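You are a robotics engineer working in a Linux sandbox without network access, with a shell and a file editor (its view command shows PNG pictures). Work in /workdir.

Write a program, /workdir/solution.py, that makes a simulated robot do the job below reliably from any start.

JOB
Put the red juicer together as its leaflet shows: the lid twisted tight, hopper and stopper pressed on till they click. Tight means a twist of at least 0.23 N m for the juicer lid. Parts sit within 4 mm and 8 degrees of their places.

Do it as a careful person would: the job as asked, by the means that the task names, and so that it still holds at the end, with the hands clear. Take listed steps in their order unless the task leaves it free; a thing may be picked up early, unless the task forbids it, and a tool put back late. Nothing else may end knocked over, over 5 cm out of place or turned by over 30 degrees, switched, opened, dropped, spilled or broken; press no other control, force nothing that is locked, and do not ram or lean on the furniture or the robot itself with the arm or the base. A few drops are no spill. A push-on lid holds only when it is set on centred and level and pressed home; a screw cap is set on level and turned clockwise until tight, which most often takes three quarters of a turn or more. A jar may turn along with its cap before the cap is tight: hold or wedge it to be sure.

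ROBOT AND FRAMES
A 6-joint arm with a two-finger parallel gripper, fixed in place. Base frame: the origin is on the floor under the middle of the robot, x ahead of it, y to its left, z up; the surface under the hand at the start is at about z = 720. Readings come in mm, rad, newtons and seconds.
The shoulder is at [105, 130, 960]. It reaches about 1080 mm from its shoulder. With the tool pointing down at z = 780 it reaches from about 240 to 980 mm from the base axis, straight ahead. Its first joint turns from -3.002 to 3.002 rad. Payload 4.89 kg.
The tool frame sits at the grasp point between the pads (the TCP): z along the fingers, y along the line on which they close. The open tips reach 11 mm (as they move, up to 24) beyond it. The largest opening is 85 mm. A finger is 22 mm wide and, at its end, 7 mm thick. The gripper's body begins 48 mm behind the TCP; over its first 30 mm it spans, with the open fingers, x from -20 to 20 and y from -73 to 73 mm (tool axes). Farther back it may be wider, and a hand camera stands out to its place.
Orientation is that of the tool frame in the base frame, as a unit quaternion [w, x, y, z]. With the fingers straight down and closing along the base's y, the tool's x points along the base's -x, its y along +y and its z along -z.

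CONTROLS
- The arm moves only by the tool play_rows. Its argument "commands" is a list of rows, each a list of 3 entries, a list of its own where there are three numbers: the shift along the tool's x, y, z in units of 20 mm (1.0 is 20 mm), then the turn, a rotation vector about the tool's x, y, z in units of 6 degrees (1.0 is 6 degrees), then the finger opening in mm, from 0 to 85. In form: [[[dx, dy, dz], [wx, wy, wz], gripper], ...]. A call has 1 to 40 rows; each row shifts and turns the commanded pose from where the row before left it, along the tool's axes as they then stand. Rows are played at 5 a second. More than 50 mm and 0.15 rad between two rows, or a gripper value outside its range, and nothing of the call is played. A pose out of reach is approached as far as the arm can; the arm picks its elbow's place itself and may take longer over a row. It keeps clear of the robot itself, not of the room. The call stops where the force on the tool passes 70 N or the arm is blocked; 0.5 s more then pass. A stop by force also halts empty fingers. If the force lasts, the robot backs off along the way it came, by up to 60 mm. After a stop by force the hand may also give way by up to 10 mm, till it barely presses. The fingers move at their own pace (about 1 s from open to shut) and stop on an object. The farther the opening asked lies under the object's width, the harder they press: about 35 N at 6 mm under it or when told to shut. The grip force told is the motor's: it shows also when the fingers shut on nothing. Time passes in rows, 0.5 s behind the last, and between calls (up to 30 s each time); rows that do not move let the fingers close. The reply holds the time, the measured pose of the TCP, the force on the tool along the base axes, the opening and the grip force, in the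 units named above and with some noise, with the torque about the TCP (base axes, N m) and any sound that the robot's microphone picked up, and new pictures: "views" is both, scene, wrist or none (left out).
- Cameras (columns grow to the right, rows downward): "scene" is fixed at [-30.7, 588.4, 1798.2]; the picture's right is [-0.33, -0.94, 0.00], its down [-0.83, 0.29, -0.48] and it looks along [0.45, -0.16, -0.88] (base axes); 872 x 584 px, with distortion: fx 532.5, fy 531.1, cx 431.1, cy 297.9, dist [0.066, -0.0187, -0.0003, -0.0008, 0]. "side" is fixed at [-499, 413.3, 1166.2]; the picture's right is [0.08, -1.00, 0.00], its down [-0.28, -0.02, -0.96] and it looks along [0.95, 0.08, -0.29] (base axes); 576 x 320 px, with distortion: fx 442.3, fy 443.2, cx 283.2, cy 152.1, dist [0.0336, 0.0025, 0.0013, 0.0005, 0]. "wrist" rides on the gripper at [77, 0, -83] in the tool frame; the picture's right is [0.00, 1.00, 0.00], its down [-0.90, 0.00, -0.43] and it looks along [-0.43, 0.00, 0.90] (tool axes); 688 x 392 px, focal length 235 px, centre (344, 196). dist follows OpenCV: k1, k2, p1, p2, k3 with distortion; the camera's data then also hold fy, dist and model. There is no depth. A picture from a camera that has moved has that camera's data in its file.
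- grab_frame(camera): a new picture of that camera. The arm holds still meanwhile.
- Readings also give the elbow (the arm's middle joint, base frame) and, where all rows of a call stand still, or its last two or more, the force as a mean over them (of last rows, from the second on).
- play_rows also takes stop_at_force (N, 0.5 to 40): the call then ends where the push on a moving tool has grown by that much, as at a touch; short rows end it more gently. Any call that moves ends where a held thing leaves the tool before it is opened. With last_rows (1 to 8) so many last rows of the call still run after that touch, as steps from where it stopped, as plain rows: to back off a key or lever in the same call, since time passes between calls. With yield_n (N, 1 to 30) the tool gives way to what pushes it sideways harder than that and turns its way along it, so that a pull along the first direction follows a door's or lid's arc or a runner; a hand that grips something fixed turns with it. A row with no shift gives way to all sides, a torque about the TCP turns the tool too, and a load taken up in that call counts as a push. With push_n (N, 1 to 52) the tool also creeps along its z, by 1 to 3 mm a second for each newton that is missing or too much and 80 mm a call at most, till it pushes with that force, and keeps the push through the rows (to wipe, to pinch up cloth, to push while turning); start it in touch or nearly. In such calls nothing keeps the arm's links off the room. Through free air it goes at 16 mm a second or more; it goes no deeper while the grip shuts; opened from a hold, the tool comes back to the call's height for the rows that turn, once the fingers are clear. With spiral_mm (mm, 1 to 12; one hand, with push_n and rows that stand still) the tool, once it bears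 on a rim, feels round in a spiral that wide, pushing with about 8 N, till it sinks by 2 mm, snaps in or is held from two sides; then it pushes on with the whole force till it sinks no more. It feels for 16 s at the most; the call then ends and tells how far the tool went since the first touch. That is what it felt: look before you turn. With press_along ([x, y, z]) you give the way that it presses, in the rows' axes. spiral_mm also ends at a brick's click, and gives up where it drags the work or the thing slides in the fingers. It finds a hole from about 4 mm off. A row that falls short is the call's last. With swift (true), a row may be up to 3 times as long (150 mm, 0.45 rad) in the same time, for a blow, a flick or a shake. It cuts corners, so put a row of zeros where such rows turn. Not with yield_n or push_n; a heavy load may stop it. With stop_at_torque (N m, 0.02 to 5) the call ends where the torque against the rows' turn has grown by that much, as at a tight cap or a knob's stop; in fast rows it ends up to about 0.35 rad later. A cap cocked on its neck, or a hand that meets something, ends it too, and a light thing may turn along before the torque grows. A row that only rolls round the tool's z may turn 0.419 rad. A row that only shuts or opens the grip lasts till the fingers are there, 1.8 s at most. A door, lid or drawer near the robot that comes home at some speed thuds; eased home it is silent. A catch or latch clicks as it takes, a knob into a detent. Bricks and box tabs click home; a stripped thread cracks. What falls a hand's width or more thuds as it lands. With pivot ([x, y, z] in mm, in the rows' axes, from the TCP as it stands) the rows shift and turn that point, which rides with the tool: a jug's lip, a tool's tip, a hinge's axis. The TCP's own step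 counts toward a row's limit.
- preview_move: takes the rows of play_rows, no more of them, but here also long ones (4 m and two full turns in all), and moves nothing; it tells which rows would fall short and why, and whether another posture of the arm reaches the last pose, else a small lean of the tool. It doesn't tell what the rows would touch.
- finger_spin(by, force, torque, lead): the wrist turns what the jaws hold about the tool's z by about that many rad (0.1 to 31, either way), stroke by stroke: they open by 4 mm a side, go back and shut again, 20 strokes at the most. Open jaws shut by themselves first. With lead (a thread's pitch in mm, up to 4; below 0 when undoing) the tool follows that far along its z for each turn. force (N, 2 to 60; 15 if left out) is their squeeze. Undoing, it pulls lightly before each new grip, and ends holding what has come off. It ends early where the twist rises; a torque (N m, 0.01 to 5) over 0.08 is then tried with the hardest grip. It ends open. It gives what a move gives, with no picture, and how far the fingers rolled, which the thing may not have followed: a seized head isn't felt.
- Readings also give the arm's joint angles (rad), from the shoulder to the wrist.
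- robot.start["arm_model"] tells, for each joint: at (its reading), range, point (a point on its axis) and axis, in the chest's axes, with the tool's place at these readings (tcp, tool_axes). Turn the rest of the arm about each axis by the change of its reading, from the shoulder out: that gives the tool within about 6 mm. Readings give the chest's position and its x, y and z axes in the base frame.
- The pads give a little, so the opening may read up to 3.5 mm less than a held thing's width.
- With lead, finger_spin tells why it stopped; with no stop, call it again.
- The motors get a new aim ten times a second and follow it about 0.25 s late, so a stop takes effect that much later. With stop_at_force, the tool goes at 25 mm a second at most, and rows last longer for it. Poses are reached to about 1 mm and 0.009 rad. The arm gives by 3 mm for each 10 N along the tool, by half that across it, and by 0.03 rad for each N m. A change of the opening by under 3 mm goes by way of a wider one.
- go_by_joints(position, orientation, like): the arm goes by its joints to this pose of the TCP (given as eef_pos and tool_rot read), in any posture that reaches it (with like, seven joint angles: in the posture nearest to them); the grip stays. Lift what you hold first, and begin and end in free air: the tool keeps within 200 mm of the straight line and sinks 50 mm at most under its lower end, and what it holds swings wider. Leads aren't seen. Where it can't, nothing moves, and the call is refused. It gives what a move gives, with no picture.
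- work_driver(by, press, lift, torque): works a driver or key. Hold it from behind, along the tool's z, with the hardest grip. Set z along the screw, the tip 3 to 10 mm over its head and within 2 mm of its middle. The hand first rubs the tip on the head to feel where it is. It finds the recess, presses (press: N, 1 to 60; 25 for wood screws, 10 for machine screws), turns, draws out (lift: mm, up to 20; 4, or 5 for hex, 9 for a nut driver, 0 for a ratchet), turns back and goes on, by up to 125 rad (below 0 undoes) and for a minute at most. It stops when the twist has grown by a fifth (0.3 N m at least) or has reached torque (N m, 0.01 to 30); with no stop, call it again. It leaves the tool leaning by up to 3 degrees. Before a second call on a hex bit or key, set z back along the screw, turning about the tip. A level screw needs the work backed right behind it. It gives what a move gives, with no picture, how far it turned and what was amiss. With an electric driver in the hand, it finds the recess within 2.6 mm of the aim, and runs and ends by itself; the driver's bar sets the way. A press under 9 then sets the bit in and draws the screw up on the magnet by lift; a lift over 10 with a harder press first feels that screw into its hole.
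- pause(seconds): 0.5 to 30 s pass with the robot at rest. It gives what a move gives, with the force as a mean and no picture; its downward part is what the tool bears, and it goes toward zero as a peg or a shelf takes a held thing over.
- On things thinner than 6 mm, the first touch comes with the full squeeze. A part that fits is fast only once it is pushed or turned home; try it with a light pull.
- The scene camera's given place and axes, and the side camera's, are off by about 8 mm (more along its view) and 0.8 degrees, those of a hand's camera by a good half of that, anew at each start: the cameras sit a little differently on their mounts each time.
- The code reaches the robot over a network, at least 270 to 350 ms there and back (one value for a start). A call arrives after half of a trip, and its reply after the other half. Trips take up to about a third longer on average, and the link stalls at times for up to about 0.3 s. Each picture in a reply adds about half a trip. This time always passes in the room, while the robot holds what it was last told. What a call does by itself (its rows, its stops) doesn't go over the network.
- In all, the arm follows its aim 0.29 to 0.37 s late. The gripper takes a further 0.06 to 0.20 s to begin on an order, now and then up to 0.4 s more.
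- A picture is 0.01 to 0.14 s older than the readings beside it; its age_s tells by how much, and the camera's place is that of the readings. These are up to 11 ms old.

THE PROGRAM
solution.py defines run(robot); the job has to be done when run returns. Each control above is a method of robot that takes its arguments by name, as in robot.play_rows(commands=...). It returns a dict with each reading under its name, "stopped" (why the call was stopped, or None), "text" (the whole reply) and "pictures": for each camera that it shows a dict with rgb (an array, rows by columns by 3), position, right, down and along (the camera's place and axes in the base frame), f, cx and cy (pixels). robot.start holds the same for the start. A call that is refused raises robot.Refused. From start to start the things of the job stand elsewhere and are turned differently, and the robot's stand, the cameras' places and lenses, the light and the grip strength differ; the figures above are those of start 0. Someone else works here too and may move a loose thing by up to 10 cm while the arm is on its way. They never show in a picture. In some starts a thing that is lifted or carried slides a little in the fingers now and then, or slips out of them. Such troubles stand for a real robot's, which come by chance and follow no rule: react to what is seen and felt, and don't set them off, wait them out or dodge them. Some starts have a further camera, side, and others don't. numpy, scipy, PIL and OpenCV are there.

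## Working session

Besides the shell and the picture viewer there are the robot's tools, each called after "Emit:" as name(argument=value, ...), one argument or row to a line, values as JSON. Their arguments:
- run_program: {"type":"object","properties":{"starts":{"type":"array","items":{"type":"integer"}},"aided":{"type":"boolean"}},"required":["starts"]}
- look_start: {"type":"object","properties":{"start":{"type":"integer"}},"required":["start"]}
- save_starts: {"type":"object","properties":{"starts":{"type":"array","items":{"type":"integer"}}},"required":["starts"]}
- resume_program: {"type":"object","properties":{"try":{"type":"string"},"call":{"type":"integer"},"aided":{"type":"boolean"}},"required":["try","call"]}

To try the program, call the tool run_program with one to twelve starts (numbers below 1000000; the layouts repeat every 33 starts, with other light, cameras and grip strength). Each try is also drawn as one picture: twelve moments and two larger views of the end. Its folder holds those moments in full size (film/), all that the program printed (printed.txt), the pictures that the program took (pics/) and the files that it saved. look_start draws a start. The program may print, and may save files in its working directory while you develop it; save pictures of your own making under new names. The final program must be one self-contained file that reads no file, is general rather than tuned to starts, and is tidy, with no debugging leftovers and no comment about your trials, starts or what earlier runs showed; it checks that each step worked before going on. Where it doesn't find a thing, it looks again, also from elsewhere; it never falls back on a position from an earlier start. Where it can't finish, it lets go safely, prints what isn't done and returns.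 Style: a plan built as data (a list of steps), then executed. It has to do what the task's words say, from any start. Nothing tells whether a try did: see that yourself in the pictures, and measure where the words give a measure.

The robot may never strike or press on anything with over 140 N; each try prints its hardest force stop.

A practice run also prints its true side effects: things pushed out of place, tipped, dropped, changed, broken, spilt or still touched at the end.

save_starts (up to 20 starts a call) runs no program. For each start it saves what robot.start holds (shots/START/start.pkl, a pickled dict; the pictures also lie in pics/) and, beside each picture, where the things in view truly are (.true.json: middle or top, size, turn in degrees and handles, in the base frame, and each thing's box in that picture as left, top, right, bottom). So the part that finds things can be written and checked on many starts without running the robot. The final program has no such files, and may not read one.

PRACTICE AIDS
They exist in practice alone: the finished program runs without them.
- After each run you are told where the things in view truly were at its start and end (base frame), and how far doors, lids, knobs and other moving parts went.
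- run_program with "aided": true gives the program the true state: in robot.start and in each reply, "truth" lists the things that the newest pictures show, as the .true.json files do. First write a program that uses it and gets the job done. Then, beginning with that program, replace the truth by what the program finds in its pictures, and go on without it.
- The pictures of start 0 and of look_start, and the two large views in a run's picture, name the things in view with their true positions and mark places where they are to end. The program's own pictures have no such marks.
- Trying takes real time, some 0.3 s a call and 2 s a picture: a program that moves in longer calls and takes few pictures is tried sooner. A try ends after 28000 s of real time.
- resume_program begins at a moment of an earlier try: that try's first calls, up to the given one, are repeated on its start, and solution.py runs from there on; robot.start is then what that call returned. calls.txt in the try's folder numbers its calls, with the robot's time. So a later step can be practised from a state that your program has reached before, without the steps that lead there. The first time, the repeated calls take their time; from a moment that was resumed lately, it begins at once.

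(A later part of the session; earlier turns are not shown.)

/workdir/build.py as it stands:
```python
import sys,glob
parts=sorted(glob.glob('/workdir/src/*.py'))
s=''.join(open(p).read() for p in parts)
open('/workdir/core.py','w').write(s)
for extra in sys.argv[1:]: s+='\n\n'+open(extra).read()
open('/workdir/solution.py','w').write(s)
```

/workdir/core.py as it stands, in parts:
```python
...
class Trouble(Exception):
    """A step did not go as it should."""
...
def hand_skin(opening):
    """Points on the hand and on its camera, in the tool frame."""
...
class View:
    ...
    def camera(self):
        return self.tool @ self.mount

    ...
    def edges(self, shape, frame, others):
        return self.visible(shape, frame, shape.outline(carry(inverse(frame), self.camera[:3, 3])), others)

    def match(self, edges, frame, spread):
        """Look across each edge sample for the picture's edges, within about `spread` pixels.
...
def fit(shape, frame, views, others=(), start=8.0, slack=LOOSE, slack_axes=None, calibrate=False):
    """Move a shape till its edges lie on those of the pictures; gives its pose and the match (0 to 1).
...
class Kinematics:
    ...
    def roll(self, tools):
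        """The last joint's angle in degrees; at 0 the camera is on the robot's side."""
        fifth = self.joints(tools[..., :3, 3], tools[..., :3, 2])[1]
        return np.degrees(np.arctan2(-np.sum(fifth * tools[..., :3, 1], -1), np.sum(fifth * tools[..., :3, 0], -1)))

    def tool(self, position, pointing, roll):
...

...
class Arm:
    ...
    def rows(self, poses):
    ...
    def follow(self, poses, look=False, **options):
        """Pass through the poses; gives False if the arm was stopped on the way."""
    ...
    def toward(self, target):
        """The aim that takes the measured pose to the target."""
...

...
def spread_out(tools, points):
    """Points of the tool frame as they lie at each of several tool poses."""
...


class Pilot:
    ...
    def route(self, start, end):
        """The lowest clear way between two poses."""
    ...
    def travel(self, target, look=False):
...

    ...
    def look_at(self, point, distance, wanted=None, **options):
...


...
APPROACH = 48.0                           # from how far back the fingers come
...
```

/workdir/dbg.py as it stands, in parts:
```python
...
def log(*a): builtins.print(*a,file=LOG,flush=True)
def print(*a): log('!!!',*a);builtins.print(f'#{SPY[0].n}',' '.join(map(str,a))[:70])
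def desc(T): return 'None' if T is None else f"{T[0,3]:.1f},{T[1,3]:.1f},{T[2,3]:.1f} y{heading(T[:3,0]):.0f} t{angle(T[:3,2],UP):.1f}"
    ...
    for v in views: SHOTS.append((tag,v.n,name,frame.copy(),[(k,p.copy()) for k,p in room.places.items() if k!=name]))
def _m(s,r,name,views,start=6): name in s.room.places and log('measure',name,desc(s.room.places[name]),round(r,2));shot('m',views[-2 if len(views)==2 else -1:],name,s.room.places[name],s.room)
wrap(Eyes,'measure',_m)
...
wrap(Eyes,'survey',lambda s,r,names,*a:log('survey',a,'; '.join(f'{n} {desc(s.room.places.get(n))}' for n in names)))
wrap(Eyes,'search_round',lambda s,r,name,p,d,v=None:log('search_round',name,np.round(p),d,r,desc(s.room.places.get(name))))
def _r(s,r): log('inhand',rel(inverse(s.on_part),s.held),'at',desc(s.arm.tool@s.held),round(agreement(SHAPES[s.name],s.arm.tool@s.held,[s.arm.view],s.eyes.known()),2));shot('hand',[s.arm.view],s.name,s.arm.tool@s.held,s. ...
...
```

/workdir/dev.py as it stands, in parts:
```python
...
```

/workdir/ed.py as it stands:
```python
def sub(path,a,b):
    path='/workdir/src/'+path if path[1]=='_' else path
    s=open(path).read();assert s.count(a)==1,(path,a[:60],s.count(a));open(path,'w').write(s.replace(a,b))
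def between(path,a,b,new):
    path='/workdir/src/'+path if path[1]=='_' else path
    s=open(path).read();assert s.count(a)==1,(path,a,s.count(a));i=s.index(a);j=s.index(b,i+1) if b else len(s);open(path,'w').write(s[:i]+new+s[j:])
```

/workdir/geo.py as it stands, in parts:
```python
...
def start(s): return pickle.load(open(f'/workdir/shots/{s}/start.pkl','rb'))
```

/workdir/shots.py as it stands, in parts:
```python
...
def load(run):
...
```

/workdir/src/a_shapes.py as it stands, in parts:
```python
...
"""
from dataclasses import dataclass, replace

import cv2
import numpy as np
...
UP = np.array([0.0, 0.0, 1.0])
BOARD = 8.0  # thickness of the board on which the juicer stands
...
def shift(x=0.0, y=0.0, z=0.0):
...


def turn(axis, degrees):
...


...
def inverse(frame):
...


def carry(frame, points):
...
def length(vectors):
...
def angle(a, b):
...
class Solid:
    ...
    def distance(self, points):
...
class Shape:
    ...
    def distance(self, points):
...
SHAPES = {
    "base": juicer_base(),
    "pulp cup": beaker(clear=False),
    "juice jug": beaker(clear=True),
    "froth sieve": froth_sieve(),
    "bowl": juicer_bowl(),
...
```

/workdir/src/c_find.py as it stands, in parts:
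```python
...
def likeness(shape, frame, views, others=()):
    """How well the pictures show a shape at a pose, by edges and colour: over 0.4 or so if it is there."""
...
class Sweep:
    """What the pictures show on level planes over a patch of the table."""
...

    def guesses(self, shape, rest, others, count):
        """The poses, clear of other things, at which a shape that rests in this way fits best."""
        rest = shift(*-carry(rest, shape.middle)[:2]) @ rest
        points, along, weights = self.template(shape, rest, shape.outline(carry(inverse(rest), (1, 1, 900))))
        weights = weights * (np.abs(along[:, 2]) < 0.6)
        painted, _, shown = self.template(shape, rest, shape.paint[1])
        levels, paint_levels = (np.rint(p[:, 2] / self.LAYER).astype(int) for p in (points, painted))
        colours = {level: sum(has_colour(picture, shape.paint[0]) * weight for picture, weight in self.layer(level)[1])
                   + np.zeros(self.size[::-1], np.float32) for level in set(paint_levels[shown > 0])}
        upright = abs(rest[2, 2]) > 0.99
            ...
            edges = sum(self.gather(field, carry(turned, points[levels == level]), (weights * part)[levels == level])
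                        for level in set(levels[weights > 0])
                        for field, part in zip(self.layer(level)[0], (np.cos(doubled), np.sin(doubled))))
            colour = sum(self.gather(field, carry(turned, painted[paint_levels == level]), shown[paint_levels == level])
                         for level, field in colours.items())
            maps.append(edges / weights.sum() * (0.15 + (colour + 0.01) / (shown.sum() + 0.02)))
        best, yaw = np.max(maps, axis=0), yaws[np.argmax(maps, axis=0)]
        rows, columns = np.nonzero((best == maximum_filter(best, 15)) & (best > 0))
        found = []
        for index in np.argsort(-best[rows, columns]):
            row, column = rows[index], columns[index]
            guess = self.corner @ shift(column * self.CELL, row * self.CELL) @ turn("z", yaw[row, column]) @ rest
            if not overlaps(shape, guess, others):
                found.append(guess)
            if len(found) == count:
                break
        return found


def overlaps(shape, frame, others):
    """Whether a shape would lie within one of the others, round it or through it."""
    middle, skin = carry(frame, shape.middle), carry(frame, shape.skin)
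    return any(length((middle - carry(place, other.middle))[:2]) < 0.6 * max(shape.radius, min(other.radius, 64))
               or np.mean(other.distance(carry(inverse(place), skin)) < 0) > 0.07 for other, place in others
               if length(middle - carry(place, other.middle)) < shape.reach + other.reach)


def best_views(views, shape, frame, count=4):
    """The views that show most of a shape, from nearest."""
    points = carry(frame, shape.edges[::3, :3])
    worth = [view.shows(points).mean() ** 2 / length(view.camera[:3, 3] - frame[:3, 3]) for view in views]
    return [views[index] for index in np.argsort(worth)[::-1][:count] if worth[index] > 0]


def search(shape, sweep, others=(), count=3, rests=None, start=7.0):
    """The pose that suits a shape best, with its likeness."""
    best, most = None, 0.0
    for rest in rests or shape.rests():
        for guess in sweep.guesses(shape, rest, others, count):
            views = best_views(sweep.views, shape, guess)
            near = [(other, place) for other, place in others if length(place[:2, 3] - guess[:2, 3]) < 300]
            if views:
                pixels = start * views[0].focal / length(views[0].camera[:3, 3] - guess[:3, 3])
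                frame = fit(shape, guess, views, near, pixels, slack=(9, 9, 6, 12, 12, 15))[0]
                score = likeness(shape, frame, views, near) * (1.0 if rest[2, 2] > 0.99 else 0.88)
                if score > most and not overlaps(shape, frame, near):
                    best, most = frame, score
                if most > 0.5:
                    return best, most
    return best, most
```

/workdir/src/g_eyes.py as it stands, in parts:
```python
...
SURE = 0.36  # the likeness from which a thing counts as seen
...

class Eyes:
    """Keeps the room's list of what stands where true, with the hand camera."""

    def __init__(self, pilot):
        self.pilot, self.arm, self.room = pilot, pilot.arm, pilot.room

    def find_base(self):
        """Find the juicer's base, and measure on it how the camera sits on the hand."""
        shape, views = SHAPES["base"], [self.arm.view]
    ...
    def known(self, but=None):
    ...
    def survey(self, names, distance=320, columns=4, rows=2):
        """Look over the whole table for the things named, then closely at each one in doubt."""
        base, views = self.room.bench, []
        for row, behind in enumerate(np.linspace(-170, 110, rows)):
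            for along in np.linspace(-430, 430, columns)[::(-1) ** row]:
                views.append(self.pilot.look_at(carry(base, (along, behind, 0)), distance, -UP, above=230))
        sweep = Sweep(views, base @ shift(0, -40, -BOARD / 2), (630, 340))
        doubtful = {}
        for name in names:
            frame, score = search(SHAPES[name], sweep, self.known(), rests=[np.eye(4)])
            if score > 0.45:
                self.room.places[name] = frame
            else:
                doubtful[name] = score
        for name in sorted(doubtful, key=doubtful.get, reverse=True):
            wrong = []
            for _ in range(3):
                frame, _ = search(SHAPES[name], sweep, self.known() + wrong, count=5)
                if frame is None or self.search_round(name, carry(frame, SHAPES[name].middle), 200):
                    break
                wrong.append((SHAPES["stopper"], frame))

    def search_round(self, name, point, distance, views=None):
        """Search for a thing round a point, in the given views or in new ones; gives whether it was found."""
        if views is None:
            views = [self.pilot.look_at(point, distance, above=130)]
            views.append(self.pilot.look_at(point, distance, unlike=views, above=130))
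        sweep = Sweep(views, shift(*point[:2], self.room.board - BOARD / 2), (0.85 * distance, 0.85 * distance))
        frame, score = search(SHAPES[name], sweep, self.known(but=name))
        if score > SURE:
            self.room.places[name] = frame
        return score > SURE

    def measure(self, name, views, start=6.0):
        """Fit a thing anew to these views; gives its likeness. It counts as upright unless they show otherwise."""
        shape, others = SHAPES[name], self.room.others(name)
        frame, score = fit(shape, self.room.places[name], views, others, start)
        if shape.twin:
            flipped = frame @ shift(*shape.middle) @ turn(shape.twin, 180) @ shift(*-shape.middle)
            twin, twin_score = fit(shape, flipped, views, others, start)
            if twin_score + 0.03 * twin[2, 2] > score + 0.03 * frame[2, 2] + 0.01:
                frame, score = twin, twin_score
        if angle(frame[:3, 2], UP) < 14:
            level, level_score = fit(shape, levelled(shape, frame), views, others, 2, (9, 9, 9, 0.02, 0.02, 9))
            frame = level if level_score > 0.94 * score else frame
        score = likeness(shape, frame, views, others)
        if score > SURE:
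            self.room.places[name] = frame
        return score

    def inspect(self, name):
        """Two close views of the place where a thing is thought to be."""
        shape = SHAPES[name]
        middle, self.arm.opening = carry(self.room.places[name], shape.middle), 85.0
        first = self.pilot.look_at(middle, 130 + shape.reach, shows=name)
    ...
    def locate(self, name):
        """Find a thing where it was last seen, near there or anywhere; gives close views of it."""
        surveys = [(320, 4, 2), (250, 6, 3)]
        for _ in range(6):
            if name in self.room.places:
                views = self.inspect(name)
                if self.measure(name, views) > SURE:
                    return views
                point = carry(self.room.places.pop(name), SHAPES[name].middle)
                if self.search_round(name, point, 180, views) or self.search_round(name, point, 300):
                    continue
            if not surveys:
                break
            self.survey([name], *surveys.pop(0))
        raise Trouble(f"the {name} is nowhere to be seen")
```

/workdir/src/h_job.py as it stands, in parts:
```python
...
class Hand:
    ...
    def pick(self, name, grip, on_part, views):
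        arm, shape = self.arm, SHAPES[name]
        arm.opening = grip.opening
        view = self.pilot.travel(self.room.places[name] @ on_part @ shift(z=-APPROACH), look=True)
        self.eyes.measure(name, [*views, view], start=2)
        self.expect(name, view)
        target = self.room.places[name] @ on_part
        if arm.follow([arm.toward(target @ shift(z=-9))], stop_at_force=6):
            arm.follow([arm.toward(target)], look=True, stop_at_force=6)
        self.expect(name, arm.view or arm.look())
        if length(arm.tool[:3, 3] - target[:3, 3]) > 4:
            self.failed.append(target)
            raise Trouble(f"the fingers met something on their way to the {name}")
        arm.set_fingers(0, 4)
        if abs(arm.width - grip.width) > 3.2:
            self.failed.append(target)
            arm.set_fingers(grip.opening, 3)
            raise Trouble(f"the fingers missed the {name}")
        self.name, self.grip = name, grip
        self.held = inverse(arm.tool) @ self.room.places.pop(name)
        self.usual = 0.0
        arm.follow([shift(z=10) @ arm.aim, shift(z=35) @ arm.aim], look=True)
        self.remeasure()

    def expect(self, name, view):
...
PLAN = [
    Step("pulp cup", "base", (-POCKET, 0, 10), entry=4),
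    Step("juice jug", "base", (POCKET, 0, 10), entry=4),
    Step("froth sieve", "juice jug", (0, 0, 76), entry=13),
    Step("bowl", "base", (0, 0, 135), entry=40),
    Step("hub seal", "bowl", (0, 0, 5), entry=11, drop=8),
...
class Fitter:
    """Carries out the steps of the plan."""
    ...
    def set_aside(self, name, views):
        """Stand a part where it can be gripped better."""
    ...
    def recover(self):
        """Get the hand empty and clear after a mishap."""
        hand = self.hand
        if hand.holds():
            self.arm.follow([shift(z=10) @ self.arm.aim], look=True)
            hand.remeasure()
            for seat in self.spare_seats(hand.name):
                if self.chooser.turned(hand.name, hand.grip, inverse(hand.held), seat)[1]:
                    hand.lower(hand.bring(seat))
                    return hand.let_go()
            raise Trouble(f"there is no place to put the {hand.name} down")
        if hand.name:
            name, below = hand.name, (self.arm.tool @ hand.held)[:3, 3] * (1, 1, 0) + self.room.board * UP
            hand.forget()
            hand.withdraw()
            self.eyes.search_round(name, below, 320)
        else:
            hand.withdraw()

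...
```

```bash
cd /workdir; cat > /tmp/e.py <<'EOF'
from ed import *
sub('src/c_find.py','''    def guesses(self, shape, rest, others, count):
        """The poses, clear of other things, at which a shape that rests in this way fits best."""''','''    def guesses(self, shape, rest):
        """The poses at which a shape that rests in this way fits, the best first."""''')
between('src/c_find.py','        found = []\n','def best_views','''        for index in np.argsort(-best[rows, columns]):
            row, column = rows[index], columns[index]
            yield self.corner @ shift(column * self.CELL, row * self.CELL) @ turn("z", yaw[row, column]) @ rest


def apart(shape, frame, others):
    """Whether a shape would lie neither within one of the others, nor round it, nor through it."""
    middle, skin = carry(frame, shape.middle), carry(frame, shape.skin)
    return all(length((middle - carry(place, other.middle))[:2]) > 0.6 * max(shape.radius, min(other.radius, 64))
               and np.mean(other.distance(carry(inverse(place), skin)) < 0) < 0.07 for other, place in others
               if length(middle - carry(place, other.middle)) < shape.reach + other.reach)


def lodged(shape, frame, others):
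    """Whether a shape would rest on the others or in them, neither floating nor sunk into their walls."""
    skin = carry(frame, shape.skin[::2])
    gaps = np.min([0 * skin[:, 0] + 99, *(other.distance(carry(inverse(place), skin)) for other, place in others)], 0)
    return gaps.min() < 8 and np.mean(gaps < -6) < 0.05


''')
between('src/c_find.py','def search(',None,'''def search(shape, sweep, others=(), count=3, rests=None, start=7.0, possible=apart):
    """The `possible` pose that suits a shape best, with its likeness."""
    best, most = None, 0.0
    for rest in rests or shape.rests():
        for guess in islice((guess for guess in sweep.guesses(shape, rest) if possible(shape, guess, others)), count):
            views = best_views(sweep.views, shape, guess)
            near = [(other, place) for other, place in others if length(place[:2, 3] - guess[:2, 3]) < 300]
            if views:
                pixels = start * views[0].focal / length(views[0].camera[:3, 3] - guess[:3, 3])
                frame = fit(shape, guess, views, near, pixels, slack=(9, 9, 6, 12, 12, 15))[0]
                score = likeness(shape, frame, views, near) * (1.0 if rest[2, 2] > 0.99 else 0.88)
                if score > most and possible(shape, frame, near):
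                    best, most = frame, score
                if most > 0.5:
                    return best, most
    return best, most
''')
sub('src/a_shapes.py','from dataclasses import dataclass, replace\n','from dataclasses import dataclass, replace\nfrom itertools import islice\n')
between('src/g_eyes.py','        for name in sorted(doubtful,','    def measure(','''        for name in sorted(doubtful, key=doubtful.get, reverse=True):
            wrong = []
            for _ in range(3):
                frame, _ = search(SHAPES[name], sweep, self.known() + wrong, count=5)
                if frame is None or self.search_round(name, carry(frame, SHAPES[name].middle), 200, hint=frame):
                    break
                wrong.append((SHAPES["stopper"], frame))

    def two_views(self, point, distance, above):
        first = self.pilot.look_at(point, distance, above=above)
        return [first, self.pilot.look_at(point, distance, unlike=[first], above=above)]

    def search_round(self, name, point, distance, views=None, hint=None):
        """Search the table round a point, in the given views or in new ones; gives whether the thing was found."""
        shape, others = SHAPES[name], self.known(but=name)
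        views = views or self.two_views(point, distance, 130)
        sweep = Sweep(views, shift(*point[:2], self.room.board - BOARD / 2), (0.85 * distance, 0.85 * distance))
        frame, score = search(shape, sweep, others)
        if hint is not None:
            hint = fit(shape, hint, views, others, 6)[0]
            if (hinted := likeness(shape, hint, views, others)) > score and apart(shape, hint, others):
                frame, score = hint, hinted
        if score > SURE:
            self.room.places[name] = frame
        return score > SURE

    def search_aloft(self, name, point):
        """Search on and in the things that stand round a point; gives whether the thing was found."""
        shape, floor = SHAPES[name], self.room.board
        others = [(other, place) for other, place in self.known(but=name)
                  if length(place[:2, 3] - point[:2]) < other.radius + 90]
        if not others:
            return False
        top = max(carry(place, other.skin)[:, 2].max() for other, place in others) - floor
        views = self.two_views(np.append(point[:2], floor + 0.7 * top), 230, top + 2 * shape.reach)
        cocked = [turn("y", lean) @ turn("z", yaw) for lean in (20, 40) for yaw in range(0, shape.repeats or 1, 90)]
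        rests = [shift(z=height - carry(rest, shape.skin)[:, 2].min()) @ rest
                 for rest in [np.eye(4), *cocked, *shape.rests()[1:]] for height in np.arange(top, 0, -12)]
        sweep = Sweep(views, shift(*point[:2], floor), (90 + shape.radius, 90 + shape.radius))
        frame, score = search(shape, sweep, others, 1, rests, possible=lodged)
        if score > SURE:
            self.room.places[name] = frame
        return score > SURE

''')
between('src/g_eyes.py','            twin, twin_score =','        if angle(frame[:3, 2], UP) < 14','''            frame, score = max((frame, score), fit(shape, flipped, views, others, start),
                               key=lambda found: evidence(shape, *found, views, others))
''')
sub('src/g_eyes.py','''class Eyes:''','''def evidence(shape, frame, match, views, others):
    """How many more of a shape's edges the views show than chance would, with a little credit for standing upright."""
    return (match - 0.25 + 0.03 * frame[2, 2]) * sum(len(view.edges(shape, frame, others)) for view in views)


class Eyes:''')
sub('src/g_eyes.py','''                if self.search_round(name, point, 180, views) or self.search_round(name, point, 300):
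''','''                if (self.search_round(name, point, 180, views) or self.search_round(name, point, 300)
                        or self.search_aloft(name, point)):
''')
sub('src/h_job.py','''            self.eyes.search_round(name, below, 320)
''','''            if not self.eyes.search_round(name, below, 320):
                self.eyes.search_aloft(name, below)
''')
sub('dbg.py',"lambda s,r,name,p,d,v=None:log('search_round',name,np.round(p),d,r,desc(s.room.places.get(name))))","lambda s,r,name,p,d,v=None,hint=None:log('search_round',name,np.round(p),d,r,desc(s.room.places.get(name))))\nwrap(Eyes,'search_aloft',lambda s,r,name,p:log('search_aloft',name,np.round(p),r,desc(s.room.places.get(name))))")
EOF
PYTHONPATH=. python3 /tmp/e.py; python3 build.py dbg.py
cat > t17.py <<'EOF'
"""aloft search on saved views: part present (should be found) and absent (should not)"""
import shots,sys,glob,time,core
from dev import *
class R: start=pickle.load(open(f'shots/32/start.pkl','rb'))
last=[0]
old=core.search
def spy(*a,**k):
    r=old(*a,**k);last[0]=r;return r
core.search=spy
run=sys.argv[1]
S,ALL,view,mount,places=shots.load(run)
M=[x for x in S if x[0]=='m']
placed=[(a,b) for a,b in zip(M,M[1:]) if a[2]==b[2] and np.allclose(a[3],b[3]) and a[3][2,3]>745]
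for k,st in enumerate(PLAN):
    if k<3: continue
    out=st.part
    for which in (st.part,PLAN[k-1].part):
        a,b=[(a,b) for a,b in placed if a[2]==which][-1]
        f=Fitter(R);f.room.places={q:p for q,p in a[4]+[(a[2],a[3])] if q!=st.part}
        f.eyes.two_views=lambda *x:[view(a[1]),view(b[1])]
        t=time.time();r=f.eyes.search_aloft(st.part,places[st.part][:3,3]+(15,-20,0))
        F,sc=last[0]
        out+=f" | {r} {sc:.2f} "+('' if F is None else f"off {length(F[:3,3]-places[st.part][:3,3]):.0f} t{angle(F[:3,2],UP):.0f}")+f" {time.time()-t:.0f}s"
    print(out,flush=True)
EOF
timeout 570 python3 t17.py 014_start7 > v/l1.txt & timeout 570 python3 t17.py 014_start13 > v/l2.txt; wait; cat v/l1.txt v/l2.txt
```

```text
bowl | True 0.56 off 1 t0 3s | False 0.19 off 103 t90 215s
hub seal | True 0.66 off 0 t3 0s | False 0.33 off 168 t98 16s
wiper frame | True 0.50 off 0 t3 2s | False 0.23 off 136 t84 66s
strainer | True 0.63 off 0 t1 1s | False 0.25 off 16 t5 64s
auger | True 0.62 off 0 t0 1s | False 0.26 off 139 t178 38s
lid | True 0.62 off 0 t0 0s | False 0.19 off 37 t45 95s
bowl | True 0.55 off 1 t1 4s | False 0.21 off 119 t169 211s
hub seal | True 0.67 off 0 t2 1s | False 0.26 off 166 t99 16s
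wiper frame | True 0.65 off 0 t0 2s | False 0.19 off 71 t175 65s
strainer | True 0.72 off 0 t0 2s | False 0.23 off 124 t171 64s
auger | True 0.70 off 0 t1 1s | False 0.24 off 130 t177 40s
lid | True 0.65 off 0 t0 1s | False 0.22 off 216 t4 96s
```

```bash
cd /workdir; for s in 5 7 9 10 11 13 14 15 23 25; do echo "== $s"; grep -E ' fing' runs/014_start$s/log.txt | sed -E 's/\[[-0-9.,]+\]F\[[-0-9.,]+\]//; s/ by8 forc30 torq0.35 lead3//' | cut -c1-170; grep -E 'heard' runs/014_start$s/log.txt | sed -E 's/\[[-0-9.,]+\]F/ F/' | cut -c1-110 | tr '\n' '|'; echo; grep -E 'SITS (lid|hopper|stopper|auger)' runs/014_start$s/log.txt | awk '{a[$2]=$0} END{for(k in a) printf "%s; ", substr(a[k],6)}' | sed -E 's/yaw [-0-9.]+ //g; s/  +/ /g'; echo; done
```

```text
== 5
  #168 fing0  w68.8 fingers rolled: 1.902 strokes: 3 stopped: the twist at the wrist rose to the torque asked for
  #169 fing0  w67.8 fingers rolled: 0.087 strokes: 2 stopped: the twist at the wrist rose to the torque asked for
  #186 play2P stop5  F[0.9,-0.4,2.0]T[0.01,0.18,-0.01] w4.1 heard: snap stopped in row 2: FORCE|  #217 play2P stop5  F[-0.3,0.4,0.3] w18.6 heard: snap stopped in row 2: FORCE|
hopper True [-0. 0. 0.1] tilt 0.0 click True; lid True [-0.7 -0.1 -1.1] tilt 0.0 click False; auger True [0.2 0.4 0.7] tilt 0.0 click False; stopper True [ 0.9 -0.9 0.8] tilt 4.5 click True; 
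== 7
  #164 fing0  w66.0 fingers rolled: 1.518 strokes: 3 stopped: the twist at the wrist rose to the torque asked for
  #165 fing0  w68.2 fingers rolled: 0.105 strokes: 2 stopped: the twist at the wrist rose to the torque asked for
  #180 play2P stop5  F[0.2,-2.2,0.3] w4.9 heard: snap stopped in row 2: FORCE|  #213 play2P stop5  F[0.1,0.7,0.9] w18.2 heard: snap stopped in row 2: FORCE|
hopper True [-0.2 -0.3 -0. ] tilt 0.0 click True; lid True [ 0. 0.4 -1.3] tilt 0.0 click False; auger True [-0.7 0.3 0.3] tilt 0.0 click False; stopper True [ 0.1 0.7 -0.1] tilt 0.0 click True; 
== 9
  #194 fing0  w66.2 fingers rolled: 1.518 strokes: 3 stopped: the twist at the wrist rose to the torque asked for
  #195 fing0  w67.9 fingers rolled: 0.017 strokes: 2 stopped: the twist at the wrist rose to the torque asked for
  #211 play2P stop5  F[-0.4,0.6,0.1] w4.8 heard: snap stopped in row 2: FORCE|  #243 play2P stop5  F[0.1,-0.1,0.3] w18.4 heard: snap stopped in row 2: FORCE|
hopper True [-0. -0.1 -0.1] tilt 0.0 click True; lid True [ 1.2 0.2 -1.1] tilt 0.0 click False; auger True [0.7 0.5 0. ] tilt 0.0 click False; stopper True [ 0.7 -0.4 -0.3] tilt 4.8 click True; 
== 10
  #175 fing0  w68.4 fingers rolled: 1.937 strokes: 3 stopped: the twist at the wrist rose to the torque asked for
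  #176 fing0  w68.1 fingers rolled: 0.14 strokes: 2 stopped: the twist at the wrist rose to the torque asked for
  #192 play2P stop5  F[-0.2,0.6,1.9] w4.8 heard: snap stopped in row 2: FORCE|  #224 play2P stop5  F[0.9,0.2,1.1] w18.3 heard: snap stopped in row 2: FORCE|
hopper True [ 0.2 -0.1 0.2] tilt 0.0 click True; lid True [-0.4 -0.1 -1.6] tilt 0.0 click False; auger True [ 0.2 0. -0.3] tilt 0.0 click False; stopper True [ 0.1 -0.7 -0.4] tilt 0.0 click True; 
== 11
  #185 fing0  w68.3 fingers rolled: 1.693 strokes: 3 stopped: the twist at the wrist rose to the torque asked for
  #186 fing0  w66.0 fingers rolled: 0.0 strokes: 2 stopped: the twist at the wrist rose to the torque asked for
  #199 play2P stop5  F[0.9,1.7,1.7] w4.7 heard: snap stopped in row 2: FORCE|  #229 play2P stop5  F[-0.5,-0.7,0.3] w18.4 heard: snap stopped in row 2: FORCE|
hopper True [-0.1 0. -0.1] tilt 0.0 click True; lid True [-0.2 -0.2 -1.4] tilt 0.0 click False; auger True [-0.7 -0.1 0.3] tilt 0.0 click False; stopper True [ 0.5 -0.2 0.4] tilt 0.0 click True; 
== 13
  #167 fing0  w68.2 hardest press of base, trunk or arm so far: 32 N stops so far: 1 fingers rolled: 1.536 strokes: 3 stopped: the twist at the wrist rose to the torque a
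  #168 fing0  w68.2 hardest press of base, trunk or arm so far: 32 N stops so far: 1 fingers rolled: 0.122 strokes: 2 stopped: the twist at the wrist rose to the torque a
  #181 play2P stop5  F[-0.2,-1.1,-1.4] w4.2 heard: snap hardest press of base, trunk or arm so far: 32 N stops|  #218 play2P stop5  F[-0.2,0.5,0.5] w18.1 heard: snap hardest press of base, trunk or arm so far: 32 N stops |
hopper True [-0.5 -0.1 -0.1] tilt 0.0 click True; lid True [ 0.8 -0.2 -1.1] tilt 0.0 click False; auger True [ 0.6 -0.4 0.3] tilt 0.0 click False; stopper True [1. 0.5 0.2] tilt 0.0 click True; 
== 14
  #171 fing0  w68.4 fingers rolled: 1.693 strokes: 3 stopped: the twist at the wrist rose to the torque asked for
  #172 fing0  w65.9 fingers rolled: 0.0 strokes: 2 stopped: the twist at the wrist rose to the torque asked for
  #185 play2P stop5  F[-0.2,0.8,0.2] w4.9 heard: snap stopped in row 2: FORCE|  #220 play2P stop5  F[-1.2,1.3,1.5] w18.4 heard: snap stopped in row 2: FORCE|
hopper True [-0.1 -0.5 -0.1] tilt 0.0 click True; lid True [ 1.5 0.4 -1.5] tilt 0.0 click False; auger True [ 1.1 0.5 -0.2] tilt 0.0 click False; stopper True [0.7 0.6 0. ] tilt 0.0 click True; 
== 15
  #170 fing0  w68.0 fingers rolled: 2.164 strokes: 3 stopped: the twist at the wrist rose to the torque asked for
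  #171 fing0  w65.8 fingers rolled: 0.0 strokes: 2 stopped: the twist at the wrist rose to the torque asked for
  #184 play2P stop5  F[2.1,1.2,0.9] w4.9 heard: snap stopped in row 2: FORCE|  #218 play2P stop5  F[0.1,0.6,0.4] w18.3 heard: snap stopped in row 2: FORCE|
hopper True [ 0.2 -0.2 -0.1] tilt 0.0 click True; lid True [ 0.1 0.4 -2.1] tilt 0.0 click False; auger True [-0.2 0.7 -0.2] tilt 0.0 click False; stopper True [ 0.8 0.9 -1. ] tilt 0.0 click True; 
== 23
  #204 fing0  w67.2 fingers rolled: 1.693 strokes: 3 stopped: the twist at the wrist rose to the torque asked for
  #205 fing0  w68.7 fingers rolled: 0.122 strokes: 2 stopped: the twist at the wrist rose to the torque asked for
  #97 play20P   F[0.2,0.4,-0.5] w0.0 heard: thud stopped in row 18: the held thing left the tool|  #218 play2P stop5  F[0.9,0.2,0.5] w4.8 heard: snap stopped in row 2: FORCE|  #261 play2P stop5  F[-0.5,0.9,1.3] w18.4 heard: snap stopped in row 2: FORCE|
hopper True [-0.1 0.1 -0.1] tilt 0.0 click True; lid True [ 0.3 0.2 -0.7] tilt 0.0 click False; auger True [-0.1 0.2 0.9] tilt 0.0 click False; stopper True [0.6 0.4 0.1] tilt 0.0 click True; 
== 25
  #188 fing0  w66.1 fingers rolled: 1.536 strokes: 3 stopped: the twist at the wrist rose to the torque asked for
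  #189 fing0  w68.6 fingers rolled: 0.122 strokes: 2 stopped: the twist at the wrist rose to the torque asked for
  #202 play2P stop5  F[1.1,-0.4,1.6]T[-0.09,0.11,0.0] w4.3 heard: snap stopped in row 2: FORCE|  #233 play2P stop5  F[-1.5,0.3,2.8]T[0.03,-0.16,-0.02] w18.4 heard: snap stopped in row 2: FORCE|
hopper True [-0.9 0.2 -0.5] tilt 0.0 click True; lid True [ 1.3 -0.5 -1.2] tilt 0.0 click False; auger True [ 1.1 -0.5 0.6] tilt 0.0 click False; stopper True [ 1.1 0. -0.6] tilt 0.0 click True; 
```

```bash
cd /workdir; grep -l 'hardest press' runs/*/log.txt; grep -m1 -B12 -A8 'hardest press' runs/014_start13/log.txt | cut -c1-260; grep -m1 '^survey' runs/014_start13/log.txt; grep -m1 '^calib' runs/014_start13/log.txt
```

```text
runs/014_start13/log.txt
  #13 play8P  [713.5,451.6,957.0]F[0.5,0.3,-0.1] w85.1
  #14 play8P  [512.6,639.9,958.3]F[-0.3,-0.4,-0.3] w85.1
  #15 play8P  [315.3,832.5,957.1]F[0.4,-1.0,2.0] w85.1
survey () pulp cup 865.2,113.5,728.1 y46 t0.9; juice jug 725.5,231.4,728.5 y91 t0.2; froth sieve 714.4,88.1,727.8 y-48 t1.8; bowl 398.2,737.3,727.8 y-45 t0.4; hub seal 398.3,378.4,728.1 y-45 t1.0; wiper frame 178.0,770.8,726.3 y-45 t0.1; strainer 807.8,334.0,7
===== pulp cup
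  #16 play28P  [869.1,117.8,856.4]F[-0.3,0.2,-0.1] w85.1
  #17 play15P  [862.5,116.8,856.6]F[-0.5,-0.5,1.1] w85.1
measure pulp cup 866.4,113.8,816.3 y46 t179.6 0.74
!!! aside pulp cup
pick pulp cup w58 pitch120 roll137
  #18 play25P  [833.3,78.9,829.8]F[0.2,-0.7,-0.6] w78.4
measure pulp cup 866.4,113.8,728.3 y46 t0.0 0.68
  #19 play22 stop6 [841.0,85.3,818.3]F[0.8,-0.4,-0.5] w78.4 the forearm leant on something, up to 40 N hardest press of base, trunk or arm so far: 32 N stops so far: 1 stopped in row 9: the arm was blocked (forearm on something outside)
  #20 play2P  [841.0,85.3,818.5]F[0.0,0.8,-0.3] w78.4 hardest press of base, trunk or arm so far: 32 N stops so far: 1
!!! the pulp cup is no longer where it was
  #21 play1 stop12 [800.8,70.8,832.1]F[-1.2,-0.7,0.2] w78.4 hardest press of base, trunk or arm so far: 32 N stops so far: 1
===== pulp cup
  #22 play16P  [865.8,118.5,856.8]F[0.0,0.0,0.1] w85.1 hardest press of base, trunk or arm so far: 32 N stops so far: 1
  #23 play15P  [861.9,111.1,856.3]F[-0.3,0.2,-0.4] w85.1 hardest press of base, trunk or arm so far: 32 N stops so far: 1
measure pulp cup 866.4,113.8,728.3 y46 t0.0 0.19
search_round pulp cup [866. 114. 772.] 180 True 878.6,106.8,727.6 y55 t0.3
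survey () pulp cup 865.2,113.5,728.1 y46 t0.9; juice jug 725.5,231.4,728.5 y91 t0.2; froth sieve 714.4,88.1,727.8 y-48 t1.8; bowl 398.2,737.3,727.8 y-45 t0.4; hub seal 398.3,378.4,728.1 y-45 t1.0; wiper frame 178.0,770.8,726.3 y-45 t0.1; strainer 807.8,334.0,727.8 y-48 t0.4; auger 433.8,315.7,726.5 y-42 t13.8; lid 233.2,525.7,727.8 y-51 t0.3; hopper 944.5,253.0,727.3 y-45 t0.2; pusher 323.4,663.9,728.2 y-46 t0.3; packing ring 546.6,306.7,727.8 y-45 t2.1; stopper 305.0,456.7,727.9 y-45 t1.9
calibrate True 574.9,473.2,718.7 y135 t0.5 571.2,472.3,728.0 y-45 t0.0 [2.1,1.4,-8.5]r[0.0,-0.1,-0.1]
```

```bash
cd /workdir; cat > /tmp/e.py <<'EOF'
from ed import *
between('src/h_job.py','        arm, shape = self.arm, SHAPES[name]\n        arm.opening = grip.opening','        if arm.follow([arm.toward(target @ shift(z=-9))]','''        arm, planned = self.arm, self.room.places[name] @ on_part
        arm.opening = grip.opening
        view = self.pilot.travel(planned @ shift(z=-APPROACH), look=True)
        self.eyes.measure(name, [*views, view], start=2, twins=False)
        self.expect(name, view)
        target = self.room.places[name] @ on_part
        if length(spread_out(np.array([target - planned]), hand_skin(grip.opening))).max() > 18:
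            raise Trouble(f"the {name} does not lie as it seemed to")
''')
sub('src/g_eyes.py','def measure(self, name, views, start=6.0):','def measure(self, name, views, start=6.0, twins=True):')
sub('src/g_eyes.py','        if shape.twin:','        if shape.twin and twins:')
sub('dbg.py','def _m(s,r,name,views,start=6):','def _m(s,r,name,views,start=6,twins=1):')
sub('dbg.py',"            return r\n        return f","            if 'leant' in r['text'] or 'blocked' in r['text'].split('stopped')[-1]: builtins.print(f'#{s.n} LEANT/BLOCKED')\n            if length(np.array(r['wrist_force']))>22: builtins.print(f'#{s.n} FORCE',r['wrist_force'])\n            return r\n        return f")
EOF
PYTHONPATH=. python3 /tmp/e.py; python3 build.py dbg.py; python3 - <<'EOF'
import re,glob
# largest forces in run 014
for f in sorted(glob.glob('/workdir/runs/014*/log.txt')):
    out=[];part=''
    for l in open(f):
        if l.startswith('====='): part=l[6:-1]
        m=re.match(r'  #(\d+) .*?F\[([-0-9.,]+)\]',l)
        if m:
            F=sum(float(x)**2 for x in m[2].split(','))**.5
            if F>8: out.append(f'{part}#{m[1]}:{F:.0f}')
    print(f[14:26],out)
EOF
```

```text
014_start10/ []
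014_start11/ ['auger#157:9', 'auger#160:9']
014_start13/ ['auger#141:8']
014_start14/ []
014_start15/ ['auger#144:9']
014_start20/ []
014_start23/ ['auger#180:13', 'auger#181:14']
014_start25/ ['bowl#79:10', 'bowl#80:8', 'auger#160:9', 'auger#161:8']
014_start32/ []
014_start5/l []
014_start7/l ['juice jug#40:13', 'juice jug#41:13', 'auger#134:9', 'auger#135:9', 'auger#138:9', 'auger#139:8']
014_start9/l []
```

```bash
cd /workdir; sed -i 's/hand_skin(grip.opening))).max() > 18:/hand_skin(grip.opening))).max() > 30:/' src/h_job.py; python3 build.py dbg.py; cat > t9.py <<'EOF'
import shots,sys,time
from dev import *
run='014_start32'
S,ALL,view,mount,places=shots.load(run)
class R: start=pickle.load(open(f'shots/{run[9:]}/start.pkl','rb'))
f=Fitter(R);f.room.places=dict(places);f.room.bench=places['base']
def mv(name,choice,views,seat):
    g,on,su=choice;T=places[name]@on
    print(g.width,g.opening,angle(on[:3,2],-UP),np.round(T[:3,2],2),f.arm.kinematics.roll(T),desc(su.frame))
    f.arm.aim=f.arm.kinematics.tool(np.array([700,560,1000.]),-UP,0);f.arm.opening=g.opening
    print(len(f.pilot.route(f.arm.aim,T@shift(z=-48))))
    f.pilot.load=carry(inverse(on),SHAPES[name].skin);f.room.places.pop(name)
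    print([desc(p) for p in f.pilot.route(shift(z=35)@T,shift(z=18)@su.frame@on)][::3])
f.move=mv
t=time.time();f.set_aside('pusher',None);print(time.time()-t)
EOF
python3 t9.py
```

```text
36 48 99.99999999997979 [ 0.19  0.16 -0.97] 170.3572999307456 232.5,671.8,745.8 y-105.0 t85.1
28
['754.6,651.0,822.7 y44.6 t165.8', '734.4,651.4,916.9 y52.6 t166.8', '673.9,652.9,892.9 y76.1 t169.8', '613.4,654.4,892.9 y99.5 t172.5', '552.9,655.8,892.9 y123.3 t174.8', '492.4,657.3,892.9 y147.8 t175.6', '431.9,658.7,892.9 y172.4 t174.3', '371.5,660.2,868.9 y-163.1 t171.9', '311.0,661.6,808.9 y-138.6 t169.1', '250.5,663.1,796.9 y-113.6 t166.1']
6.236992120742798
```

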